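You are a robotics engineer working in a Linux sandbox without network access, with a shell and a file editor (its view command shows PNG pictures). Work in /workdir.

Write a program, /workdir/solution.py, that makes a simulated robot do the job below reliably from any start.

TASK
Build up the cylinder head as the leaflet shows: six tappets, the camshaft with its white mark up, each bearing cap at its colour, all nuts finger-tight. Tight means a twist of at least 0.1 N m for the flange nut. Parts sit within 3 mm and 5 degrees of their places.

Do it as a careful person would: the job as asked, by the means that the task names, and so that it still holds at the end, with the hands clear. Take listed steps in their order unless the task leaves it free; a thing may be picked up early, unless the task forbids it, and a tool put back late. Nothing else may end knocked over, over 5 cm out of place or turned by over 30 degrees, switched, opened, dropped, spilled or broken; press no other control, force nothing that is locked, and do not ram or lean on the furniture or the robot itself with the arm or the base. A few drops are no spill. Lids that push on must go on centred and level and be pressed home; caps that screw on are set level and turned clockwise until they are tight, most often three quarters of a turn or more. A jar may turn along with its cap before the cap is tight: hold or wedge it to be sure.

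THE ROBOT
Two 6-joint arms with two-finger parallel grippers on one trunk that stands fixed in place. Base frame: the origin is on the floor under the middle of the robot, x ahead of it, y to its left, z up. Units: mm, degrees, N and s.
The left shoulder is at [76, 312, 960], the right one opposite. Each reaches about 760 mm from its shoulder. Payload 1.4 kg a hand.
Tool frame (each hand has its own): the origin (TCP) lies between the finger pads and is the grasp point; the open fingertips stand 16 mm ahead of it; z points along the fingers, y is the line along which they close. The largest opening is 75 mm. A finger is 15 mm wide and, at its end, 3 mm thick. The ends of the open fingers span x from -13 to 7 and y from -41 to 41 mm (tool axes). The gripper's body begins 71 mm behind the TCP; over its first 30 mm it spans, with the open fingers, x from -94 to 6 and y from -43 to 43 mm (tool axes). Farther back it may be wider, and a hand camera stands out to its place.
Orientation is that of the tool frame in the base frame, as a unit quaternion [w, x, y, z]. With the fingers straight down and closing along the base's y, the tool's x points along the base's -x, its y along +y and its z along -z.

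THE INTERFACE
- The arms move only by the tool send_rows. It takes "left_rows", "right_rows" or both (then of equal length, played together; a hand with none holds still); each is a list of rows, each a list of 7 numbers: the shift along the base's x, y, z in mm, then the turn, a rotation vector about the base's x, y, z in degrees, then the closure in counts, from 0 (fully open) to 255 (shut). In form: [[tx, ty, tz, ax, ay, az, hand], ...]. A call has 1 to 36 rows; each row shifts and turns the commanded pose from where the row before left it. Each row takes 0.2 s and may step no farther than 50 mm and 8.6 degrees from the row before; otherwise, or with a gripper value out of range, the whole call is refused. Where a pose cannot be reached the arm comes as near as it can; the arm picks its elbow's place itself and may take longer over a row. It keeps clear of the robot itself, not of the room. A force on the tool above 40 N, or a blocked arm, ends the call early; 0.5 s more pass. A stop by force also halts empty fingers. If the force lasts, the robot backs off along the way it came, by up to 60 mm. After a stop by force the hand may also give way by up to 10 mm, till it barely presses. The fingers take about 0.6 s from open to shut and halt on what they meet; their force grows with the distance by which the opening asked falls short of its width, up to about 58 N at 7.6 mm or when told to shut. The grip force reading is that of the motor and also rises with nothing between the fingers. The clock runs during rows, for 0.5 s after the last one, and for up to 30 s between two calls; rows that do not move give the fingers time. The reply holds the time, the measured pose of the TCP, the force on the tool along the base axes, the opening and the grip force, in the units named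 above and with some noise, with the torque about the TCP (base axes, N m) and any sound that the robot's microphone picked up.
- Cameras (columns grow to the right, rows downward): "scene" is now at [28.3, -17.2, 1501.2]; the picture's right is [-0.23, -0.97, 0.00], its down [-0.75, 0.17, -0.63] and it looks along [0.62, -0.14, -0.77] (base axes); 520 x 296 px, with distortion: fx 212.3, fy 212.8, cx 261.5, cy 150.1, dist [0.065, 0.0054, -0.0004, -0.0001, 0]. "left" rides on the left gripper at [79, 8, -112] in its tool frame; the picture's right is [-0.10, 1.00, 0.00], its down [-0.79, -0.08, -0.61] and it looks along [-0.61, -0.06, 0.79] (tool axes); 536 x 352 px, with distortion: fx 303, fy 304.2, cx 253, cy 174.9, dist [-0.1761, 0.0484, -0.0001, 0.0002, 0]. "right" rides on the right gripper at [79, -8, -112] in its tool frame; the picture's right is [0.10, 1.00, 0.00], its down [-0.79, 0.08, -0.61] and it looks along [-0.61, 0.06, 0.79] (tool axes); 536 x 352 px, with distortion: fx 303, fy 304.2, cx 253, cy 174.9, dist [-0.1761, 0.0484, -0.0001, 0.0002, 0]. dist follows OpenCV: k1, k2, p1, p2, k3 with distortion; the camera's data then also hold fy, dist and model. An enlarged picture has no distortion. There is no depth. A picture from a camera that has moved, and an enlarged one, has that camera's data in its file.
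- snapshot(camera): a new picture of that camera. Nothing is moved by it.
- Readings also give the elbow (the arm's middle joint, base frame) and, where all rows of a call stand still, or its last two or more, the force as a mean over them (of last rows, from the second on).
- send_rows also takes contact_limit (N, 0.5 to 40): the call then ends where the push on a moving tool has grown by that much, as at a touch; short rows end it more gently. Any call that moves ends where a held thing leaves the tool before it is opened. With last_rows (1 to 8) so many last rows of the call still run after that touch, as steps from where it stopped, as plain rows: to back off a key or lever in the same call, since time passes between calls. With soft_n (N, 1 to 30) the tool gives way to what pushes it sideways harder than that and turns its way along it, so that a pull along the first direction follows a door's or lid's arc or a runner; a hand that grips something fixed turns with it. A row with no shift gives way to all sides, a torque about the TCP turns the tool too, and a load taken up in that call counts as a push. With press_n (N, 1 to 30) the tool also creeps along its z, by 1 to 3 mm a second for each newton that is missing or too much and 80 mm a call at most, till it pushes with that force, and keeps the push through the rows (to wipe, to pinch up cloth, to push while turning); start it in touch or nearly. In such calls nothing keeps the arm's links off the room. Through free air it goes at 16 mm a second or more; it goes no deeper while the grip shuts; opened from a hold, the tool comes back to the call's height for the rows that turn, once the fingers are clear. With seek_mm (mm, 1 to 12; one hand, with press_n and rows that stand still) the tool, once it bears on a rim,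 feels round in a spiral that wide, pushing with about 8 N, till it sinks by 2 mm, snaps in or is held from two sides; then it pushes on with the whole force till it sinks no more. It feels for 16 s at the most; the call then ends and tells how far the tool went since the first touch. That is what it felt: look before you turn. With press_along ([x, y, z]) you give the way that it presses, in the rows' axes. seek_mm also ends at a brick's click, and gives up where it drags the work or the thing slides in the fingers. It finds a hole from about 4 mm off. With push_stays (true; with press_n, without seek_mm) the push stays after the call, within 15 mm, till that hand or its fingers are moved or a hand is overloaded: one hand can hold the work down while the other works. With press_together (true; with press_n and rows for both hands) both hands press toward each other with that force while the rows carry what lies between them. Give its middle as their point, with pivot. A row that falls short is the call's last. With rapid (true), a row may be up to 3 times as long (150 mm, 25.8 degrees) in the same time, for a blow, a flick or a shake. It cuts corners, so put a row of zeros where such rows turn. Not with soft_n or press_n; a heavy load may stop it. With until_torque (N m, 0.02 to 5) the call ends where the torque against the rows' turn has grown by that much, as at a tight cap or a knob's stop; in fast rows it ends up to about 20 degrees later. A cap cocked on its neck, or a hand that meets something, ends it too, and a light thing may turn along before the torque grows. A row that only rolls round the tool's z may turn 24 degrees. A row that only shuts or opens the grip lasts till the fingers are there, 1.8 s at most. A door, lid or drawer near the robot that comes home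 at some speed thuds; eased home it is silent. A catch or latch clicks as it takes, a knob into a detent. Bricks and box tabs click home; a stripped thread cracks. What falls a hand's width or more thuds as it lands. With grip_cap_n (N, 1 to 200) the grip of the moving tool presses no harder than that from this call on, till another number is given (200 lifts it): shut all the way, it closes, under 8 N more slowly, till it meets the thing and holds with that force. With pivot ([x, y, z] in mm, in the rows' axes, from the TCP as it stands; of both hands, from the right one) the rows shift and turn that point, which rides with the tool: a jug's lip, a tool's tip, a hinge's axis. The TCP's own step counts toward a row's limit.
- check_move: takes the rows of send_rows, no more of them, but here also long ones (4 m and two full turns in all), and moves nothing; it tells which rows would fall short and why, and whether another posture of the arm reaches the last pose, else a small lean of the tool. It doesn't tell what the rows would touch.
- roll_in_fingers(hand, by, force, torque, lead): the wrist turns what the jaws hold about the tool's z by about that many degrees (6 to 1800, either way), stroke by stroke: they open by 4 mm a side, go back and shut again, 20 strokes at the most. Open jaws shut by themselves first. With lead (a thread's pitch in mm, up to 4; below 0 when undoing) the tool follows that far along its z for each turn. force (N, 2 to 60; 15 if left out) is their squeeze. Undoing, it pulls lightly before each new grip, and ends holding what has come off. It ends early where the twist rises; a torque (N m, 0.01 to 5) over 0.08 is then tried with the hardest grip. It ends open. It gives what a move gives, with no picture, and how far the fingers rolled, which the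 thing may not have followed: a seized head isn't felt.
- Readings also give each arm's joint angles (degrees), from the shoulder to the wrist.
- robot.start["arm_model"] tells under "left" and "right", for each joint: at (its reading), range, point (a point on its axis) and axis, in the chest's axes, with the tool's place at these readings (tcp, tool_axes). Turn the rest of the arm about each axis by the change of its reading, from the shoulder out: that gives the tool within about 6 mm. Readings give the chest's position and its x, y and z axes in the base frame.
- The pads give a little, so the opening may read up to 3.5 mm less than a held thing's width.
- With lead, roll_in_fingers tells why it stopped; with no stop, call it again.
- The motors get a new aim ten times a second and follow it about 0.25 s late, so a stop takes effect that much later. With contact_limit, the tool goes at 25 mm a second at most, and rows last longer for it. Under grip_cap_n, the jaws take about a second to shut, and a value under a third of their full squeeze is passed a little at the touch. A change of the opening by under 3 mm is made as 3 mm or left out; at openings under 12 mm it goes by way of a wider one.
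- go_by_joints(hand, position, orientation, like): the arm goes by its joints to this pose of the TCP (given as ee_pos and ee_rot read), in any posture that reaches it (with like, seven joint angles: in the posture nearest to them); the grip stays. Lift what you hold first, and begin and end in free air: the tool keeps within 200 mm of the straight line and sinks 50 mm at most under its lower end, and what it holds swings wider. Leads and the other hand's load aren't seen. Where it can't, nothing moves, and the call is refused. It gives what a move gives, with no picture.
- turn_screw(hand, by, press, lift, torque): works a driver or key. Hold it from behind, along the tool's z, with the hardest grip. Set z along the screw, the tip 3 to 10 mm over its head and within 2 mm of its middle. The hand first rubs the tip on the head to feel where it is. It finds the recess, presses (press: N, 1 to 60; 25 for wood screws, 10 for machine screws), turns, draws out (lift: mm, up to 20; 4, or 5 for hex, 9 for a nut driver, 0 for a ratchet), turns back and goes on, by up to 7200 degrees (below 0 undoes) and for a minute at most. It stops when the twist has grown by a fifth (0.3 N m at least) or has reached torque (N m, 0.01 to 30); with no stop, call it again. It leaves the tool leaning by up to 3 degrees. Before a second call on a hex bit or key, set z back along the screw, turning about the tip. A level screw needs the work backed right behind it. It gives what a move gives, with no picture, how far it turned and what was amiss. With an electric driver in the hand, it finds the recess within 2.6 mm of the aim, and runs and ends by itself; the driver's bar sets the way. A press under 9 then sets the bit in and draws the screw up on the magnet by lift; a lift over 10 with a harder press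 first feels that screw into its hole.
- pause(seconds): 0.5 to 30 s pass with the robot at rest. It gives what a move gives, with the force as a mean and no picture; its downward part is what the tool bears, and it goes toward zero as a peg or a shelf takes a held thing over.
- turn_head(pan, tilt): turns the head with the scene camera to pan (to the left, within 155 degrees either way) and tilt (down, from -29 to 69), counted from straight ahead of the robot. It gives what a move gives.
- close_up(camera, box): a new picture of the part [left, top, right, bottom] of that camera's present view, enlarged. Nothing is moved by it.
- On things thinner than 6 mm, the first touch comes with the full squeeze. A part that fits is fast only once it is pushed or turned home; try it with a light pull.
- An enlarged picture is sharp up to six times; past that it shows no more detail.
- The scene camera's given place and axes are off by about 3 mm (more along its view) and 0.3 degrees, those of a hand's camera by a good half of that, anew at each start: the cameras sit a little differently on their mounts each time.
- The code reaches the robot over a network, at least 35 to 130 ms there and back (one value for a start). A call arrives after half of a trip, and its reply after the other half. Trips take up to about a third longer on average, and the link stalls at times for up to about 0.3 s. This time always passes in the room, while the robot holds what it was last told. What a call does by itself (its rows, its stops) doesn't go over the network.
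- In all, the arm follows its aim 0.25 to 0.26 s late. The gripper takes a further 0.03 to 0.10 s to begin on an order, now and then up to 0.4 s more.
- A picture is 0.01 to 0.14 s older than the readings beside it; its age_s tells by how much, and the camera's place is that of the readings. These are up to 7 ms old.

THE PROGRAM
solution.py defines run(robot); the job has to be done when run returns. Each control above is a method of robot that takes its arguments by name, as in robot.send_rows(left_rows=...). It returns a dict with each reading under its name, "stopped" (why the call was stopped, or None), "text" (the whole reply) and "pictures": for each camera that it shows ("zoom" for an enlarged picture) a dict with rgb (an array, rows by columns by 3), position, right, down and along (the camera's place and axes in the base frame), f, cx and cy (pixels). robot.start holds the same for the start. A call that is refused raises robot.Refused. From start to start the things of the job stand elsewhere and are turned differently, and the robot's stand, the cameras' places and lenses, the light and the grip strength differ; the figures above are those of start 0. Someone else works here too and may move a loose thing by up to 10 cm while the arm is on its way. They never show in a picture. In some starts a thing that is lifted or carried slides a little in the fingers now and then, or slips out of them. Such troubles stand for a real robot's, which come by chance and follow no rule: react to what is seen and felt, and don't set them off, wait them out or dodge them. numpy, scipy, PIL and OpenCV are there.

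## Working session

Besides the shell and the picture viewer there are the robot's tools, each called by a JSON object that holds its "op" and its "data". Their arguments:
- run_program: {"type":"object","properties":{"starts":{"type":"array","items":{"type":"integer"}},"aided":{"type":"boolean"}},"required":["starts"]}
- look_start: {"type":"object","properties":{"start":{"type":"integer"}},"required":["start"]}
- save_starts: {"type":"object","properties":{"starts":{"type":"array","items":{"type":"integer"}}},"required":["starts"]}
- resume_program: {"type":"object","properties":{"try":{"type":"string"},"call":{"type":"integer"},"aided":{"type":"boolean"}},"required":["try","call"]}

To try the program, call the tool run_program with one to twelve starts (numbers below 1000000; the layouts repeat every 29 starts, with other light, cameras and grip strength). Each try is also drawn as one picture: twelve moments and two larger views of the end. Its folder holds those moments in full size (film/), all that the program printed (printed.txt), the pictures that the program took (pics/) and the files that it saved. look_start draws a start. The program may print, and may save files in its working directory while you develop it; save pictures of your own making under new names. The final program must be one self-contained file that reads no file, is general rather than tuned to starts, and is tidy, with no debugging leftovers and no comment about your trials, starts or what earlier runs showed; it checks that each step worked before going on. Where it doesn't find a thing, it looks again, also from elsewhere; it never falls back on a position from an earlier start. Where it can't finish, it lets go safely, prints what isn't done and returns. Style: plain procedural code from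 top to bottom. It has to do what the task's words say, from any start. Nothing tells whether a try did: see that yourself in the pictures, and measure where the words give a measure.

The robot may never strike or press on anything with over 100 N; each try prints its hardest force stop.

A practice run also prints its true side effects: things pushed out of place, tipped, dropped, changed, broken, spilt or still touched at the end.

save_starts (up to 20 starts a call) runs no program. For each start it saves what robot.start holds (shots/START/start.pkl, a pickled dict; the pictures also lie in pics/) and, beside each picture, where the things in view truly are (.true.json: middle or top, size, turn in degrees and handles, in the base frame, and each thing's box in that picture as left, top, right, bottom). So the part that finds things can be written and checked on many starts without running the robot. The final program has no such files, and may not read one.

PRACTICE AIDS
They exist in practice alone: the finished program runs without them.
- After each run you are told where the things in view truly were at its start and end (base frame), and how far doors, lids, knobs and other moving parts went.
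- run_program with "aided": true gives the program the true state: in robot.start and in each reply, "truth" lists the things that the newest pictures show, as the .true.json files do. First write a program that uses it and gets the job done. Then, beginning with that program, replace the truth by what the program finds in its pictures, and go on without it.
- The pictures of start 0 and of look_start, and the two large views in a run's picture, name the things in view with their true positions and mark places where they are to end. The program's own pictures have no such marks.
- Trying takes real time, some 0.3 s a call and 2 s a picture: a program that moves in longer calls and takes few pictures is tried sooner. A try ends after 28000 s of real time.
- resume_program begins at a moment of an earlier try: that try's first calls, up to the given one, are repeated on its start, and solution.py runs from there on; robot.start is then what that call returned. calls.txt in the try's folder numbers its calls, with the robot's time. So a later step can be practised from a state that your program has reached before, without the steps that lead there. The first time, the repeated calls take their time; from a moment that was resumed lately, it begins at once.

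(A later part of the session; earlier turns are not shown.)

```bash
cd /workdir && cat src/5_survey.py src/5b_parts.py
```

```text
# ---------------------------------------------------------------- finding the things

def paint(rgb, colour):
    """How plainly pixels show a mark's colour, from 0 to 1."""
    r, g, b = np.moveaxis(np.log(rgb + 0.03), -1, 0)
    lead = {'red': r - g - 0.35, 'yellow': np.minimum(g - b - 0.5, 0.8 - r + g), 'blue': b - r - 0.15}[colour]
    return np.clip(lead / 0.4, 0, 1)


def head_guesses(view):
    """Poses at which the head's six colour marks would match the view."""
    grid = np.stack(np.meshgrid(np.arange(330, 800, 2.5), np.arange(-330, 330, 2.5), [826.0], indexing='ij'), -1)[:, :, 0]
    guesses = []
    for yaw in (0, -5, 5, -10, 10):
        score = np.mean([np.sqrt(paint(sample(view['rgb'], project(view, grid + apply(spin(2, yaw), (x, y, z)))), colour))
                         for colour, y in BEARINGS.items() for x, z in ((-33.3, 16.2), (-49.2, 4.7))], 0)
        score = cv2.GaussianBlur(score, (0, 0), 1.5)
        guesses.append((score.max(), shift(grid.reshape(-1, 3)[score.argmax()]) @ spin(2, yaw)))
    return [T for score, T in sorted(guesses, key=lambda guess: -guess[0])[:2]]


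def wake(robot):
    world.update(robot=robot, base=np.eye(4), lenses=dict(robot.start['pictures']), parts=[], fixtures={}, misses=[])
    for hand, arm in arms.items():
        arm.update(errors=ERROR_MEAN.copy(), doubt=np.diag(ERROR_SPREAD ** 2), part=None, load=0.0, load_at=np.zeros(3), asked=OPEN,
                   lead=np.array([-LEAD, LEAD]), kick=np.array([KICK, KICK]),
                   mount=inv(read_pose(robot.start, hand)) @ camera_in_base(robot.start['pictures'][hand]))
    note(robot.start)
    for arm in arms.values():
        arm['aim'] = arm['q']


def parked(hand):
    return inverse(hand, shift(230, 500 * HANDS[hand], 1020) @ reach(0, 0))


def find_head():
    """Finds the head with the scene camera and makes its frame the world's."""
    for pan, tilt in ((0, 57), (10, 52), (-10, 52), (0, 62)):
        note(world['robot'].turn_head(pan=pan, tilt=tilt))
        take('scene')
        for guess in head_guesses(take('scene', (540, 0, 830), 900)):
            T, _, support = find([take('scene', guess[:3, 3] - (0, 0, 20), 400)], head_model, guess, spread(10, 10, 6, 0.3, 0.3, 4), 12)
            if support > 0.45:
                world.update(base=inv(T), scene=inv(T) @ world['scene'], fixtures={'robot': (inv(T), ROBOT_SOLIDS)})
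                return
    raise Trouble('the cylinder head is not in sight')


def find_fingers(hand):
    """Sets the hand camera's mount by where the open fingers show in its picture."""
    view = take(hand, apply(tool_pose(hand), (5, 0, 5)), 130)
    view['barred'][:] = 0
    T, _, support = find([view], fingers_model, view['tool'], spread(2.5, 2.5, 2.5, 0.1, 0.1, 0.1), 6)
    if support > 0.5:
        arms[hand]['mount'] = inv(T) @ view['tool'] @ arms[hand]['mount']
    return support > 0.5


def sight_head(hand, views, within=0):
    """Refines an arm's errors from views of the head, all taken where the arm now stands."""
    arm = arms[hand]
    camera = camera_pose(hand)
    J = np.array([six(camera @ inv(camera_pose(hand, arm['errors'] + d))) for d in 0.01 * np.eye(30)]).T / 0.01
    doubt = J @ arm['doubt'] @ J.T
    if within:
        rolls = [camera @ spin(2, a) @ inv(camera) for a in ((0, -3, 3, -6, 6) if within > 20 else (0,))]
        T, left, support = find(views, head_model, np.eye(4), doubt, within, rolls)
    else:
        T, left, support = fit(views, head_model, np.eye(4), doubt, blurs=(5, 3, 1.7, 1), edge_error=0.6)
    if support < 0.4:
        return support
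    gain, truly = arm['doubt'] @ J.T @ inv(doubt), inv(T) @ camera
    for _ in range(3):
        arm['errors'] = arm['errors'] + gain @ six(camera_pose(hand) @ inv(truly))
    arm['doubt'] = arm['doubt'] - gain @ (doubt - left) @ gain.T
    for view in views:
        view.update(pose=camera_pose(hand), tool=tool_pose(hand))
    return support


def corners(solid, margin=0):
    x, y, a, b, r, bottom, top = solid
    return list(itertools.product((x - a - r - margin, x + a + r + margin), (y - b - r - margin, y + b + r + margin), (bottom, top + margin)))


def grid_of(xs, ys, z):
    return np.stack(np.meshgrid(xs, ys, [z], indexing='ij'), -1)[:, :, 0]


def bar(view, T, solids):
    for solid in solids:
        blot(view, apply(T, corners(solid, 2.5)))


def bar_known(view):
    """Bars all that is known to stand on the table."""
    bar(view, np.eye(4), HEAD_SOLIDS)
    for name in {'leaflet', 'cradle'} & set(world['fixtures']):
        bar(view, *world['fixtures'][name])
    for part in world['parts']:
        bar(view, part['pose'], KINDS[part['kind']]['solids'])
    return view


def find_leaflet():
    """Finds the leaflet by the pale border of its sheet."""
    view = take('scene', (220, 0, 20), 1000)
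    bar(view, np.eye(4), HEAD_SOLIDS)
    white, grid = view['rgb'].min(2), grid_of(np.arange(90, 330, 3), np.arange(-300, 300, 3), TABLE)
    up = (LEAFLET[0] - LEAFLET[1]) / 304
    pairs = [((0, y, 0) + 5 * up, (-9, y, 0)) for y in range(-200, 201, 25)]
    pairs += [(k * up + (0, 204 * s, 0), k * up + (0, 220 * s, 0)) for k in range(10, 280, 30) for s in (-1, 1)]
    guesses = []
    for yaw in range(-24, 25, 3):
        inside, outside = (np.array([sample(white, project(view, grid + apply(spin(2, yaw), point))) for point in side]) for side in zip(*pairs))
        score = np.clip(inside - outside, -0.1, 0.15).mean(0)
        guesses.append((score.max(), shift(grid.reshape(-1, 3)[score.argmax()]) @ spin(2, yaw)))
    T, _, support = fit([view], leaflet_model, max(guesses, key=lambda guess: guess[0])[1], spread(9, 9, 1, 0.3, 0.3, 3), blurs=(8, 5, 3, 2))
    if support > 0.4:
        world['fixtures']['leaflet'] = (T, LEAFLET_SOLIDS)


FRONT_EDGE = -282
TABLE_GRID = grid_of(np.arange(FRONT_EDGE, 340, 1.5), np.arange(-580, 580, 1.5), TABLE + 10)


def table_map(view):
    """A view of the table as from above: the log of its colours over those of the wood round about."""
    uv = project(view, TABLE_GRID)
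    inside = (uv > 1).all(2) & (uv < np.array(view['barred'].shape[::-1]) - 2).all(2)
    inside &= (apply(inv(view['pose']), TABLE_GRID)[..., 2] > 60) & (sample(view['barred'], uv) == 0)
    colours = sample(view['rgb'], uv)
    colours[~inside] = np.median(colours[inside], 0) if inside.any() else 0
    wood = cv2.medianBlur((colours * 255).astype(np.uint8), 61) / np.float32(255)
    return np.log((colours + 0.03) / (wood + 0.03)) * inside[..., None]


def peaks(score, least, apart):
    """Places on the table grid where a score is highest round about."""
    tops = (score == cv2.dilate(score, np.ones((apart, apart)))) & (score > least)
    return sorted(zip(score[tops], TABLE_GRID[tops]), key=lambda peak: -peak[0])[:12]


def standing(view, point, height):
    """Where a thing stands whose point at this height shows at a point of the table grid."""
    eye = view['pose'][:3, 3]
    return shift(eye + (point - eye) * (TABLE + height - eye[2]) / (point[2] - eye[2]) - (0, 0, height))


def hints(view):
    """Guesses at parts, by colour: the score, the name, and poses to try."""
    r, g, b = np.moveaxis(table_map(view), -1, 0)
    steel = np.clip((b - r) / 0.25, 0, 1)
    brass = np.clip(np.maximum(g - b - 0.1, -(r + g) / 2 - 0.5) / 0.4, 0, 1) * (b - r < 0.3)
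    blurred = lambda image, mm: cv2.GaussianBlur(image, (0, 0), mm / 1.5)
    found = [(score, 'tappet', [standing(view, at, 15)]) for score, at in peaks(blurred(steel, 7), 0.25, 15)]
    found += [(score, 'nut', [standing(view, at, 6) @ spin(2, turn) for turn in (0, 20, 40)]) for score, at in peaks(blurred(brass, 4), 0.2, 11)]
    marks = {'red': np.minimum(r - g - 0.4, r - b - 0.2), 'yellow': np.minimum(g - b - 0.5, g + 0.1), 'blue': b - r - 0.9}
    for colour, lead in marks.items():
        for score, at in peaks(blurred(np.clip(lead / 0.3, 0, 1), 4), 0.3, 31):
            found.append((score, colour + ' cap', [standing(view, at, 18) @ spin(2, turn) for turn in range(0, 180, 12)]))
    shaft = np.zeros((165, 165), np.float32)
    shaft[76:89] = 1 / (13 * 165)
    shaft[62:68] = shaft[97:103] = -0.5 / (12 * 165)
    small = cv2.resize(steel, None, fx=1 / 3, fy=1 / 3, interpolation=cv2.INTER_AREA)
    best = (0,)
    for turn in range(0, 180, 4):
        kernel = cv2.resize(cv2.warpAffine(shaft, cv2.getRotationMatrix2D((82, 82), turn, 1), shaft.shape), (55, 55), interpolation=cv2.INTER_AREA)
        score = cv2.filter2D(small, -1, 9 * kernel, borderType=cv2.BORDER_CONSTANT)
        i, j = np.unravel_index(score.argmax(), score.shape)
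        best = max(best, (score.max(), turn, 3 * i, 3 * j))
    if best[0] > 0.3:
        T = standing(view, TABLE_GRID[best[2] + 1, best[3] + 1], 38) @ shift(0, 0, 35)
        found.append((best[0], 'camshaft', [T @ spin(2, best[1] + end) @ shift(0, -14, 0) for end in (0, 180)]))
    return found


def misses_at(T):
    """How often a hand has failed to find or to grip a part there."""
    return sum(np.linalg.norm(T[:2, 3] - miss) < 12 for miss in world['misses'])


def recognise(views):
    """Adds the parts that the views show on the table, large ones first, none within another."""
    guesses = [(*hint, view) for view in views for hint in hints(bar_known(view))]
    for _, name, tries, view in sorted(guesses, key=lambda guess: (list(KINDS).index(kind_of(guess[1])), -guess[0])):
        kind = kind_of(name)
        if sample(view['barred'], project(view, middle(kind, tries[0]))[None, None]).any():
            continue
        if kind not in ROUND and any(part['name'] == name for part in world['parts']):
            continue
        model, within = KINDS[kind]['model'], 25 if kind == 'camshaft' else 5
        fits = [fit([view], model, T, spread(within, within, 0.5, 0.3, 0.3, KINDS[kind]['askew'] or 0.01), likely)
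                for T in tries for likely in likely_places(view, model, T, within, 2)]
        T, _, support = max(fits, key=lambda result: result[2], default=(None, None, 0))
        if support > 0.42 and T[0, 3] > FRONT_EDGE + 8 and misses_at(T) < 3 and clearance(T[None, None, :3, 3], obstacles())[0] > 6:
            world['parts'].append(dict(name=name, kind=kind, pose=T, state='loose'))
            if kind == 'camshaft':
                world['fixtures']['cradle'] = (shift(*T[:2, 3], TABLE) @ spin(2, heading(T)), CRADLE_SOLIDS)
            for other in views:
                bar_known(other)


def survey():
    """Looks over the table with the scene camera and lists the loose parts anew."""
    world['parts'] = fitted()
    if not any(part['kind'] == 'camshaft' for part in world['parts']):
        world['fixtures'].pop('cradle', None)
    find_leaflet()
    recognise([take('scene', (x, y, TABLE), 600) for x in (-140, 160) for y in (-300, 0, 300)])


def view_of_head():
    return take('scene', (0, 10, 10), 340)


def newly_at(name, place, before, after):
    """The part that has come to a place on the head between two views, if there is one."""
    kind = kind_of(name)
    model, seat, mouth = (KINDS[kind][key] for key in ('model', 'seat', 'mouth'))
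    doubt = spread(1, 2, 2, 1, 5, 1) if kind == 'camshaft' else spread(0.5, 0.5, 2, 2, 4, 20 if kind == 'nut' else 1)
    fits = [fit([after], model, shift(*place, z) @ turn, doubt) for z in np.arange(seat, mouth + 3, 2)
            for turn in (turns_of(kind) if kind == 'nut' else [np.eye(4)])]
    gains = [support - fit([before], model, T, 1e-6 * np.eye(6), blurs=(1,))[2] for T, _, support in fits]
    if max(gains) > 0.12:
        return dict(name=name, kind=kind, pose=fits[np.argmax(gains)][0], state='loose', place=place)
```

```bash
cd /workdir && cat src/6_plan.py
```

```text
# ---------------------------------------------------------------- keeping clear

def block(a, b, spacing):
    """Points on the faces of the box with these opposite corners."""
    grid = np.stack(np.meshgrid(*[np.linspace(p, q, int(abs(p - q) / spacing) + 2) for p, q in zip(a, b)], indexing='ij'), -1)
    on_face = np.ones(grid.shape[:3], bool)
    on_face[1:-1, 1:-1, 1:-1] = False
    return grid[on_face]


def finger_points(gap, spacing):
    rows = []
    for z in np.r_[np.arange(15, -20, -spacing), np.arange(-20, -71, -2 * spacing)]:
        back, front, thick = (np.interp(-z, [-section[0] for section in FINGER], [section[k] for section in FINGER]) for k in (1, 2, 3))
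        step = spacing * (1 if z > -20 else 2)
        rows += [block((back, gap / 2 + y, z), (front, gap / 2 + y, z), wide)[::4] for y, wide in ((thick, step), (0, 2 * step))]
    return np.vstack(rows + [row * (1, -1, 1) for row in rows])


BODY = np.vstack([block((-94, -52, -101), (8, 52, -68), 14), block((-84, -40, -205), (-4, 40, -101), 25),
                  block((0, -12, -142), (75, 12, -120), 13),
                  apply(shift(79, 0, -112) @ spin(1, -37.6), block((-15, -23, -26), (15, 23, 2), 12))])


def obstacles(without=None):
    """Everything that stands about, as pairs of a pose and a solid."""
    things = [(np.eye(4), HEAD_SOLIDS)] + list(world['fixtures'].values())
    things += [(part['pose'], KINDS[part['kind']]['solids']) for part in world['parts']
               if part is not without and part['state'] != 'held']
    return [(T, solid) for T, solids in things for solid in solids]


def clearance(points, around):
    """For each set of points, its least distance (up to 30 mm) from the obstacles."""
    points = points.astype(np.float32)
    room = np.full(len(points), 30, np.float32)
    low, high = points.min(0), points.max(0)
    for T, (x, y, a, b, radius, bottom, top) in around:
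        centre = apply(T, (x, y, top)).astype(np.float32)
        extent = np.abs(T[:2, :2]) @ (a, b) + radius + 30
        near = (low[:, 2] < centre[2] + 30) & (low[:, :2] < centre[:2] + extent).all(1) & (high[:, :2] > centre[:2] - extent).all(1)
        if near.any():
            local = points[:, near] - centre
            flat = np.maximum(np.abs(local[..., :2] @ T[:2, :2].astype(np.float32)) - np.float32((a, b)), 0)
            room = np.minimum(room, np.maximum(np.hypot(flat[..., 0], flat[..., 1]) - radius, local[..., 2]).min(1))
    return room


def hand_room(poses, gap, around, spacing):
    """Clearance of the hand at these tool poses. The fingertips may come near the table."""
    body = apply(poses, BODY)
    room = np.minimum(clearance(body, around), body[..., 2].min(1) - TABLE) - 3
    fingers = apply(poses[room > 0], finger_points(gap, spacing))
    if len(fingers):
        room[room > 0] = np.min([room[room > 0], clearance(fingers, around), 8 * (fingers[..., 2].min(1) - TABLE)], 0)
    return room


def rising(hand, q, stride=20):
    """Postures ever higher than q: straight up while the arm is long enough, then by the shoulder."""
    path = [q]
    for _ in range(12):
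        up = joints_for(hand, shift(0, 0, stride) @ tool_pose(hand, path[-1]))
        path.append(up if joint_room(up) > 3 else path[-1] - (0, stride / 8, 0, 0, 0, 0))
    return path


def over(hand, T, height):
    """The posture that high over the tool pose T."""
    q = joints_for(hand, T)
    if joint_room(q) < 1:
        raise Trouble('the %s arm cannot reach that far' % hand)
    return rising(hand, q, height / 4)[4]


def lift(hand, height=32):
    follow(hand, rising(hand, arms[hand]['q'], height / 4)[1:5], free=False)


def travel(hand, goal, gap=None):
    """Goes to a posture by the lowest way that is well clear of everything."""
    arm, around = arms[hand], obstacles()
    up, down = rising(hand, arm['q']), rising(hand, goal)
    best = (-np.inf,)
    for a, b in sorted(itertools.product((0, 1, 2, 4, 6, 9, 12), repeat=2), key=sum):
        poses = tool_pose(hand, np.linspace(up[a], down[b], int(np.abs(up[a] - down[b]).max() / 2.5) + 2))
        room = hand_room(poses, max(arm['gap'], gap or 0), around, 8).min()
        if arm['part']:
            load = apply(poses @ arm['held'], np.vstack(hulls(arm['part']['kind'])))
            room = min(room, clearance(load, around).min(), load[..., 2].min() - TABLE)
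        best = max(best, (room, a, b))
        if room > 20:
            break
    room, a, b = best
    if room < 3:
        raise Trouble('the %s hand has no clear way' % hand)
    if a:
        follow(hand, up[1:a + 1], rest=0)
    follow(hand, down[b::-1], gap)


# ---------------------------------------------------------------- choosing grips

def pinch(lowest, tilt, turn=0):
    """Tool pose that puts the fingertips over a point, their lowest corner at this height."""
    t = np.radians(tilt)
    return shift(0, 0, lowest + 5.6 * (np.cos(t) + abs(np.sin(t)))) @ reach(turn, tilt) @ shift(-0.3, 0, -9.4)


TILTS = (-20, -10, 0, 10, 20, 30, 38, 45, 50, 55)
# How deep a part is guided into its place before it is let go, and what it costs to make do with less.
SINKS = {'tappet': ((7, 0), (4, 4), (1, 11)), 'nut': ((2, 0),), 'cap': ((22, 0), (14, 4)), 'camshaft': ((7, 0),)}


def grips(kind):
    """Ways to hold a part: the tool's pose in its frame, how deep it is guided in, and a cost."""
    if kind == 'tappet':
        return [(pinch(lowest, tilt), sink, cost + abs(tilt - 10) / 25) for tilt in TILTS
                for lowest, (sink, cost) in zip((13, 16, 18), SINKS[kind])] + [
            (pinch(lowest, tilt) @ shift(0, 0, -2.5), 1, 15) for lowest, tilt in ((17.5, 58), (19, 60))]
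    if kind == 'nut':
        return [(pinch(4, tilt), 2, abs(tilt - 10) / 8) for tilt in TILTS]
    if kind == 'cap':
        return [(shift(np.clip((tilt - 21) / 6, -4, 3), 0, 0) @ pinch(9, tilt), sink, cost + abs(tilt - 10) / 12)
                for tilt in TILTS for sink, cost in SINKS[kind]]
    return [(shift(0, 40, 0) @ spin(1, lean) @ pinch(-7, tilt, turn), 7, abs(tilt - 20) / 12 + abs(lean) / 12)
            for tilt in range(-10, 45, 10) for lean in range(-50, 51, 10) for turn in (-90, 90)]


def sag(hand, q, kg):
    """How far a load draws the hand down."""
    torques = gravity_torques(hand, q, 1) - gravity_torques(hand, q, 0)
    return kg * np.radians(torques ** 2 / STIFFNESS).sum(-1) / 0.00981


def pose_costs(hand, poses, gap, around, spacing, rise, kg=0):
    """How awkward tool poses are, by the joints' and the hand's room; inf where they can't be had."""
    cost, q = np.full(poses.shape[:-2], np.inf), joints_for(hand, poses)
    joints = np.minimum(joint_room(q), joint_room(joints_for(hand, shift(0, 0, rise) @ poses)) + 3)
    ok = joints > 5
    if ok.any():
        room = hand_room(poses[ok], gap, around, spacing)
        cost[ok] = np.where(room > 0.5, 12 / np.maximum(room, 0.5), np.inf) + 40 / joints[ok] + (sag(hand, q[ok], kg) / 25) ** 2
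    return cost


def attitudes(kind, task):
    """Turns under which a part may be taken, put down or fitted, with their costs."""
    if kind == 'camshaft':
        ways = [(0, 0, 0)]
    elif kind == 'cap':
        ways = [(end + askew, 0, abs(askew) / 4) for end in (0, 180) for askew in ((0, -15, 15, -30, 30) if task == 'take' else (0,))]
    else:
        leans = (0, -4, 4) if (kind, task) == ('tappet', 'fit') else (0,)
        ways = [(turn, lean, abs(lean) / 2) for turn in range(0, 360, 10) for lean in leans]
    turn, lean, cost = np.array(ways, float).T
    return spin(2, turn) @ spin(0, lean), cost


def grip_costs(hand, part, T, task, ways):
    """For each way to hold a part at pose T, its least cost and the part's turn for that."""
    kind, (turns, extra) = KINDS[part['kind']], attitudes(part['kind'], task)
    poses = np.array([shift(0, 0, -sink * (task == 'fit')) @ T @ turns @ grip for grip, sink, _ in ways])
    if task == 'fit':
        cost = pose_costs(hand, poses, kind['width'], obstacles(part), 2, 20, kind['kg']) + extra + [[way[2]] for way in ways]
    else:
        cost = pose_costs(hand, poses, kind['opening'], obstacles(part), 6, 25, kind['kg']) + extra
    return cost.min(1), turns[cost.argmin(1)]


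def free_spots(part):
    """Poses at which a part could wait on the table, the handiest first."""
    if part['kind'] == 'camshaft':
        return []
    grid = apply(world['base'], [(x, y, 0) for x in range(270, 560, 45) for y in range(-330, 331, 55)])
    grid[:, 2] = TABLE
    ring = arc((0, 0, 0), 35 if part['kind'] == 'cap' else 15, 8)[:, :3]
    around = obstacles(part)
    spots = [spot for spot in grid if spot[0] > FRONT_EDGE + 55 and clearance((spot + ring)[None], around)[0] > 25]
    spots.sort(key=lambda spot: np.linalg.norm(apply(inv(world['base']), spot)[:2] * (1, 0.6) - (370, 0)))
    return [shift(spot) @ spin(2, turn) for spot in spots[:14] for turn in ((0, 45, 90, 135) if part['kind'] == 'cap' else (0,))]


def route(parts, mouth):
    """The easiest way to bring one of the parts to the pose `mouth`.

    Returns the part, the hand, the part's turn in the grip, the grip, and a spot on the table
    where it has to be put down for another grip, if there is need of that."""
    ways = grips(parts[0]['kind'])
    fitting = {hand: grip_costs(hand, parts[0], mouth, 'fit', ways)[0] for hand in HANDS}
    taking = [(part, hand, *grip_costs(hand, part, part['pose'], 'take', ways)) for part in parts for hand in HANDS]
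    taking = [(part, hand, costs + 6 * misses_at(part['pose']), turns) for part, hand, costs, turns in taking]
    options = [((costs + fitting[hand])[k], part, hand, turns[k], ways[k][0], None)
               for part, hand, costs, turns in taking for k in [(costs + fitting[hand]).argmin()]]
    if min(option[0] for option in options) > min(costs.min() for costs in fitting.values()) + 11:
        for spot in free_spots(parts[0]):
            there = {hand: grip_costs(hand, parts[0], spot, 'put', ways)[0] for hand in HANDS}
            onward = 4 + min((there[hand] + fitting[hand]).min() for hand in HANDS)
            options += [((costs + there[hand])[k] + onward, part, hand, turns[k], ways[k][0], spot)
                        for part, hand, costs, turns in taking if not part.get('moved') for k in [(costs + there[hand]).argmin()]]
    cost, *best = min(options, key=lambda option: option[0])
    if not np.isfinite(cost):
        raise Trouble('no hand can bring the %s to its place' % parts[0]['name'])
    return best


def vantage(spot):
    """The hand and posture from which a camera best looks past the head at a spot on the table."""
    ways = np.array([shift(*spot, TABLE) @ reach(azimuth, tilt) @ shift(-np.array(ahead)) for azimuth in range(-90, 91, 15)
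                     for tilt in range(-20, 41, 10) for ahead in ((-40, 0, 190), (-15, 0, 140), (-90, 0, 190))])
    options = []
    for hand in HANDS:
        eyes = (ways @ arms[hand]['mount'])[:, :3, 3]
        hidden = [not len(in_sight(np.array([(*spot, TABLE + 5)]), eye, [(-54, -128, TABLE, 54, 128, 30)])) for eye in eyes]
        costs = 3 * pose_costs(hand, ways, OPEN, obstacles(), 8, 20) + np.linalg.norm(eyes[:, :2] - spot, axis=1) / 30 + 50 * np.array(hidden)
        options.append((costs.min(), hand, joints_for(hand, ways[costs.argmin()])))
    cost, hand, q = min(options, key=lambda option: option[0])
    return (hand, q) if cost < 50 else (None, None)
```

```bash
cd /workdir && cat src/7_handle.py src/8_nuts.py src/9_job.py
```

```text
# ---------------------------------------------------------------- taking and placing

def held_pose(hand):
    return tool_pose(hand) @ arms[hand]['held']


def tool_for(hand, T, height=0):
    """The tool pose that brings the held part to pose T, or that high over it."""
    return shift(0, 0, height) @ T @ inv(arms[hand]['held'])


def views_of(hand, part, T, width):
    if part['kind'] == 'camshaft':
        return [take(hand, middle(part['kind'], T), width + 40), take(hand)]
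    return [take(hand, middle(part['kind'], T), width)]


def look_at(hand, part, within):
    """Finds a loose part again with the hand's camera."""
    kind, start = KINDS[part['kind']], part['pose']
    doubt = spread(within, within, 3, 1, 3 if part['kind'] == 'camshaft' else 1, kind['askew'] or 0.01)
    T, _, support = find(views_of(hand, part, start, 70 + 2 * within), kind['model'], start, doubt, within, turns_of(part['kind']))
    if support < 0.35:
        raise Trouble('the %s is not where it was' % part['name'])
    part['pose'] = shift(T[:3, 3] - start[:3, 3]) @ start if part['kind'] in ROUND else T
    return support


def look_at_load(hand, views, doubt):
    """Measures how the part sits in the fingers."""
    arm = arms[hand]
    kind, start = arm['part']['kind'], views[0]['tool'] @ arm['held']
    twist = {'tappet': 0.01, 'nut': 15}.get(kind, doubt)
    T, _, support = find([dict(view, barred=0 * view['barred']) for view in views], KINDS[kind]['model'], start,
                         spread(*[doubt] * 5, twist), 2 + 2 * doubt, turns_of(kind) if kind == 'nut' else (np.eye(4),), blurs=(3, 2, 1.3, 1))
    if support > 0.3:
        arm['held'] = inv(views[0]['tool']) @ T @ spin(2, -heading(inv(start) @ T) * (kind in ROUND))
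    return support


def look_at_work(hand, wide=False, doubt=0.7):
    """Sights the part in the fingers, and the head round it."""
    arm = arms[hand]
    part = arm['part']
    views = views_of(hand, part, shift(0, 0, -6) @ held_pose(hand), 100)
    look_at_load(hand, views, doubt)
    if wide and len(views) == 1:
        views.append(take(hand))
    for view, hull in itertools.product(views, hulls(part['kind'], 1)):
        blot(view, apply(held_pose(hand), hull))
    return sight_head(hand, views[::-1], 5 * wide)


def pick(hand, part, turn, grip):
    """Takes a part. `grip` is the tool's pose in the part's frame once that is turned by `turn`."""
    arm, kind = arms[hand], KINDS[part['kind']]
    travel(hand, over(hand, part['pose'] @ turn @ grip, 30), kind['opening'])
    world['misses'].append(part['pose'][:2, 3])
    look_at(hand, part, 15)
    line(hand, part['pose'] @ turn @ grip, 6)
    look_at(hand, part, 3)
    settle(hand, part['pose'] @ turn @ grip, (1.8, 1.8, 1.5, 2.5, 2.5, 5), (0, 0, 9), tries=4)
    if abs(set_fingers(hand, 0, kind['squeeze']) - kind['width']) > 5:
        raise Trouble('the fingers have missed the %s' % part['name'])
    world['misses'].pop()
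    off = (inv(tool_pose(hand)) @ part['pose'] @ turn @ grip @ shift(0, 0, 9))[:3, 3]
    arm['held'] = shift(off[0], 0, off[2] - 9) @ inv(grip)
    arm['load_at'] = middle(part['kind'], arm['held'])
    part['state'] = 'held'
    hold(hand, part)
    lift(hand)
    look_at_load(hand, views_of(hand, part, held_pose(hand), 70), 1.5)


def let_go(hand, gap):
    """Takes the strain off the arm, opens the fingers and draws them up."""
    arm = arms[hand]
    part = arm['part']
    part.update(pose=held_pose(hand), state='loose')
    hold(hand, None)
    rest = resting(hand, arm['q'])
    send(hand, [(rest, 0)] * 3 + [(rest, gap)] * 3)
    lift(hand)


def put_down(hand, spots):
    """Stands the held part on the first of the spots that it can be brought to."""
    arm = arms[hand]
    part = arm['part']
    for spot in spots:
        cost, turns = grip_costs(hand, part, spot, 'put', [(inv(arm['held']), 0, 0)])
        if np.isfinite(cost[0]):
            break
    else:
        raise Trouble('the %s cannot be put down' % part['name'])
    travel(hand, over(hand, tool_for(hand, spot @ turns[0]), 25))
    look_at_load(hand, views_of(hand, part, held_pose(hand), 70), 2)
    line(hand, tool_for(hand, spot @ turns[0], -4), 4, free=False, rest=2)
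    let_go(hand, KINDS[part['kind']]['opening'])
    part.update(pose=shift(*part['pose'][:2, 3], spot[2, 3]) @ spin(2, heading(part['pose'])), moved=True)


def align(hand, goal):
    """Brings the held part to where the shoulder alone would lower it onto the pose `goal`."""
    arm = arms[hand]
    slack, hover = (KINDS[arm['part']['kind']][key] for key in ('slack', 'hover'))
    for _ in range(3):
        settle(hand, tool_for(hand, goal), slack, arm['held'][:3, 3], hover, 4)
        look_at_work(hand)
        miss = miss_at(hand, tool_for(hand, goal), arm['held'][:3, 3], True)[0] + (0, 0, hover, 0, 0, 0)
        if np.linalg.norm(miss / slack) < 1.4:
            return


def land(hand, height):
    """Lowers the held part toward a height by the shoulder alone; the other joints stay stuck."""
    arm = arms[hand]
    rate = jacobian(hand, arm['q'], arm['held'][:3, 3])[2, 1]
    change = np.eye(6)[1] * (height - held_pose(hand)[2, 3]) / rate
    follow(hand, [arm['q'] + change * k / 4 for k in range(1, 5)], free=False, rest=2)


def work_in(hand, T, first, last):
    """Bears down toward tool pose T and pushes round in a widening circle, so that the part finds its way.

    `first` and `last` give the sideways and the downward force at the start and at the end."""
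    arm = arms[hand]
    q, sway = joints_for(hand, T), KINDS[arm['part']['kind']]['sway']
    centre = resting(hand, q) + np.eye(6)[1] * (arm['lead'][1, 1] - arm['lead'][0, 1]) / 2
    pushes = [(sway[0] * side * np.cos(k), sway[1] * side * np.sin(k), -down) for k, (side, down) in enumerate(np.linspace(first, last, 19))]
    send(hand, [(centre + lead_for(hand, q, push, arm['held'][:3, 3]), arm['asked']) for push in pushes + [(0, 0, -last[1])] * 2])


def attitude_for(hand, mouth):
    """The pose in which the part, as it is now held, best starts into its place, and how deep it can be guided."""
    arm = arms[hand]
    ways = [(inv(arm['held']), sink, cost) for sink, cost in SINKS[arm['part']['kind']] + ((-2, 30),)]
    costs, turns = grip_costs(hand, arm['part'], mouth, 'fit', ways)
    if not np.isfinite(costs.min()):
        raise Trouble('the %s sits askew in the fingers' % arm['part']['name'])
    return mouth @ turns[costs.argmin()], ways[costs.argmin()][1]


def insert(hand, mouth):
    """Guides the held part into its place from the pose `mouth` on, and lets it go."""
    arm = arms[hand]
    name, kind = arm['part']['name'], KINDS[arm['part']['kind']]
    for _ in range(3):
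        goal, sink = attitude_for(hand, mouth)
        before = arm['held']
        travel(hand, over(hand, tool_for(hand, goal), 35))
        look_at_work(hand, True, 2)
        if np.abs(step_between(before, arm['held'])).max() < 4:
            break
    depth = max(3, min(sink, 6))

    def sunk():
        return mouth[2, 3] - held_pose(hand)[2, 3]

    for attempt in range(3):
        line(hand, tool_for(hand, goal, kind['hover'] + 2), 5, free=attempt == 0)
        look_at_work(hand, True)
        align(hand, goal)
        land(hand, mouth[2, 3] - depth - 1)
        look_at_work(hand)
        for forces in (((0.8, 0.5), (1.5, 2.5)), ((1.4, 1.5), (2.2, 4))):
            if sunk() < depth - 1.5:
                work_in(hand, tool_for(hand, goal, -depth), *forces)
                look_at_work(hand)
        if sunk() > min(sink - 1, 2):
            break
    else:
        if np.linalg.norm((held_pose(hand) - mouth)[:2, 3]) > 1.2 or sunk() < -3:
            raise Trouble('the %s does not go in' % name)
    if sunk() < sink - 5:
        line(hand, tool_for(hand, goal, -sink), 4, free=False)
    let_go(hand, kind['width'] + (12 if name == 'camshaft' else 6))




# ---------------------------------------------------------------- turning the nuts
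# The fingers hold the nut while the whole hand swings round the stud, stroke by stroke.

PITCH, NUT_OPENING, TWIST = 1.25, 28, 0.2


def stroke_for(part):
    """The hand, its grip and the first and last azimuth of the longest stroke round a nut."""
    x, y = part['place']
    around = [(T, solid) for T, solid in obstacles(part) if solid[:2] != (x, y) or solid[6] != STUD_TOP]
    azimuths, options = np.arange(170, -171, -5.0), []
    for hand, tilt in itertools.product(HANDS, TILTS):
        poses = shift(x, y, KINDS['nut']['seat']) @ spin(2, azimuths) @ pinch(4, tilt)
        ok = np.minimum(joint_room(joints_for(hand, poses)), joint_room(joints_for(hand, shift(0, 0, 14) @ poses))) > 6
        for lift in (0, 7):
            if ok.any():
                ok[ok] = hand_room(shift(0, 0, lift) @ poses[ok], NUT_OPENING, around, 3) > 2
        for clear, run in itertools.groupby(zip(azimuths, ok), key=lambda pair: pair[1]):
            run = [azimuth for azimuth, _ in run]
            spare = run[0] - run[-1]
            span = min(spare // 60 * 60, 120) or spare
            if clear and span >= 35:
                first = (run[0] + run[-1] + span) / 2
                options.append((span + min(spare - span, 30) / 2 - 0.7 * abs(tilt - 10), hand, pinch(4, tilt), first, first - span))
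    if not options:
        raise Trouble('no hand can turn the %s' % part['name'])
    return max(options, key=lambda option: option[0])[1:]


def nut_height(hand, part, heights):
    """Measures the height of a nut on its stud, near one of the heights; the first if it does not show."""
    view = take(hand, (*part['place'], np.mean(heights) + 5), 100)
    masked = dict(view, barred=view['barred'].copy())
    bar(masked, shift(*part['place'], 0), [(0, 0, 0, 0, 7, min(heights), max(heights) + 10)])
    sight_head(hand, [masked])
    fits = [fit([dict(view, pose=camera_pose(hand))], nut_model, shift(*part['place'], height) @ turn,
                spread(0.5, 0.5, 3, 2, 2, 20), blurs=(8, 5, 3, 1.7, 1)) for height in heights for turn in turns_of('nut')]
    T, _, support = max(fits, key=lambda result: result[2])
    return T[2, 3] if support > 0.3 else heights[0]


def tighten(part):
    """Runs a nut down its stud until it stands on the cap and has twice resisted the fingers."""
    hand, grip, first, last = stroke_for(part)
    seat, height, offset = KINDS['nut']['seat'], part['pose'][2, 3], np.zeros(3)

    def at(azimuth):
        return shift(*part['place'], max(height - 2, seat + 0.4)) @ spin(2, azimuth) @ grip

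    def swing(start, end, stride, aside=(0, 0, 0), **options):
        azimuths = np.linspace(start, end, int(np.ceil(abs(end - start) / stride)) + 1)[1:]
        follow(hand, list(joints_for(hand, shift(aside) @ at(azimuths))), **options)

    travel(hand, over(hand, at(first), 26), NUT_OPENING)
    sight_head(hand, [take(hand)], 6)
    height = nut_height(hand, part, [height])
    line(hand, at(first), 5)
    resisted, unseen = 0, np.inf
    for _ in range(int(4500 / (first - last))):
        if unseen >= 350 or height < seat + 1:
            height, unseen = nut_height(hand, part, [height]), 0
        if resisted >= 2 and height < seat + 1:
            return lift(hand)
        settle(hand, at(first), (4, 4, 2.5, 6, 6, 12), (0, 0, 9), tries=2)
        gently = height - PITCH * (first - last) / 360 < seat + 0.5
        try:
            swing(first, last, 4 if gently else 7, free=False, regrip=0, grip_cap_n=40, **({'until_torque': TWIST} if gently else {}))
            resisted = 0
        except Trouble as stop:
            if 'torque' not in str(stop) and 'left the tool' not in str(stop):
                raise
            resisted += 'torque' in str(stop)
        reached = np.clip(heading(tool_pose(hand) @ inv(grip)), last, first - 1)
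        height, unseen = max(seat, height - PITCH * (first - reached) / 360), unseen + first - last
        swing(reached, first, 7, offset, regrip=NUT_OPENING)
        if not resisted:
            offset = np.clip(offset + 0.7 * miss_at(hand, at(first), (0, 0, 9), False)[0][:3], -6, 6)
    raise Trouble('the %s does not become tight' % part['name'])


# ---------------------------------------------------------------- the job

STEPS = ([('tappet', (0, y)) for y in BORES] + [('camshaft', (0, 0))] + [(colour + ' cap', (0, y)) for colour, y in BEARINGS.items()]
         + [('nut', (x, BEARINGS[colour])) for colour in ('yellow', 'red', 'blue') for x in (STUD_X, -STUD_X)])
HIDING_PLACES = [(105, 70), (105, -70)] + [(x, y) for y in (220, -220, 0, 420, -420) for x in (-170, 0, 170) if y or x < 0]


def park(*hands):
    for hand in hands:
        if np.abs(arms[hand]['q'] - parked(hand)).max() > 8:
            travel(hand, parked(hand))


def clear_for(hand):
    park(*set(HANDS) - {hand})


def get_bearings(hand):
    """Learns where a hand's camera sits, and the arm's errors from two looks at the head."""
    s, seen = HANDS[hand], 0
    for place, azimuth in (((-70, 70 * s, 110), -25), ((-40, 60 * s, 90), -60), ((-90, 30 * s, 110), -40), ((-60, 90 * s, 130), -50)):
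        follow(hand, [joints_for(hand, shift(place) @ reach(azimuth * s, 25))], 30)
        seen += sight_head(hand, [take(hand)], 10 if seen else 45) > 0.4
        if seen == 2:
            return park(hand)
    raise Trouble('the %s hand does not see the head' % hand)


def get_ready():
    for hand in HANDS:
        go_by_joints(hand, parked(hand))
    find_head()
    survey()
    for hand in HANDS:
        find_fingers(hand)
        get_bearings(hand)


def loose(name):
    return [part for part in world['parts'] if part['name'] == name and part['state'] == 'loose']


def search(name):
    """Looks for a part with the hands' cameras, first behind the head."""
    for spot in HIDING_PLACES:
        hand, q = vantage(spot)
        if hand:
            clear_for(hand)
            travel(hand, q, OPEN)
            view = take(hand)
            sight_head(hand, [view])
            recognise([view])
            if loose(name):
                return loose(name)
    raise Trouble('no %s is to be found' % name)


def bring(parts, place):
    """Brings one of the parts to a place on the head, by way of the table where it needs another grip."""
    mouth = shift(*place, KINDS[parts[0]['kind']]['mouth'])
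    while True:
        part, hand, turn, grip, spot = route(parts, mouth)
        clear_for(hand)
        pick(hand, part, turn, grip)
        if spot is None:
            break
        put_down(hand, [spot] + free_spots(part))
    insert(hand, mouth)
    world['parts'] = [other for other in world['parts'] if other is not part]


def is_seated(part):
    """Whether a part lies well within the allowed distance and angle of its place."""
    off = step_between(shift(*part['place'], KINDS[part['kind']]['seat']), part['pose'])
    return np.linalg.norm(off[:3]) < 2.5 and (part['kind'] != 'camshaft' or np.linalg.norm(off[3:]) < 3.5)


def make_safe():
    """Puts down whatever is held, and takes both hands clear."""
    for hand, arm in arms.items():
        for _ in range(3):
            try:
                if arm['part']:
                    lift(hand)
                    put_down(hand, free_spots(arm['part']) + [arm['part']['pose']])
                elif np.abs(arm['q'] - parked(hand)).max() > 8:
                    set_fingers(hand, min(OPEN, arm['gap'] + 14))
                    lift(hand, 48)
                park(hand)
                go_by_joints(hand, parked(hand))
                break
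            except (Trouble, world['robot'].Refused) as trouble:
                print('While clearing away:', trouble)


def install(name, place):
    """Keeps at one part until the scene camera shows it in its place."""
    before, tight, troubles = view_of_head(), name != 'nut', 0
    for attempt in range(16):
        try:
            park(*HANDS)
            part = newly_at(name, place, before, view_of_head()) if attempt else None
            world['parts'] = [other for other in world['parts'] if other.get('place') != place or other['state'] == 'fitted'] + [part] * bool(part)
            if part and tight and is_seated(part):
                part.update(state='fitted', pose=shift(*place, KINDS[part['kind']]['seat']))
                return
            if part and name == 'nut':
                tighten(part)
                tight = True
            else:
                bring([part] if part else loose(name) or search(name), place)
        except (Trouble, world['robot'].Refused) as trouble:
            print('At the %s: %s' % (name, trouble))
            make_safe()
            survey()
    raise Trouble('the %s could not be fitted' % name)


def run(robot):
    wake(robot)
    done = 0
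    try:
        get_ready()
        for name, place in STEPS:
            if done and kind_of(name) != kind_of(STEPS[done - 1][0]):
                survey()
            install(name, place)
            done += 1
    except (Trouble, robot.Refused) as trouble:
        print('Giving up:', trouble)
        make_safe()
    for name, place in STEPS[done:]:
        print('Not done: the %s at %s on the head' % (name, place))
    if done == len(STEPS):
        print('The head is built up and all nuts are tight.')
```

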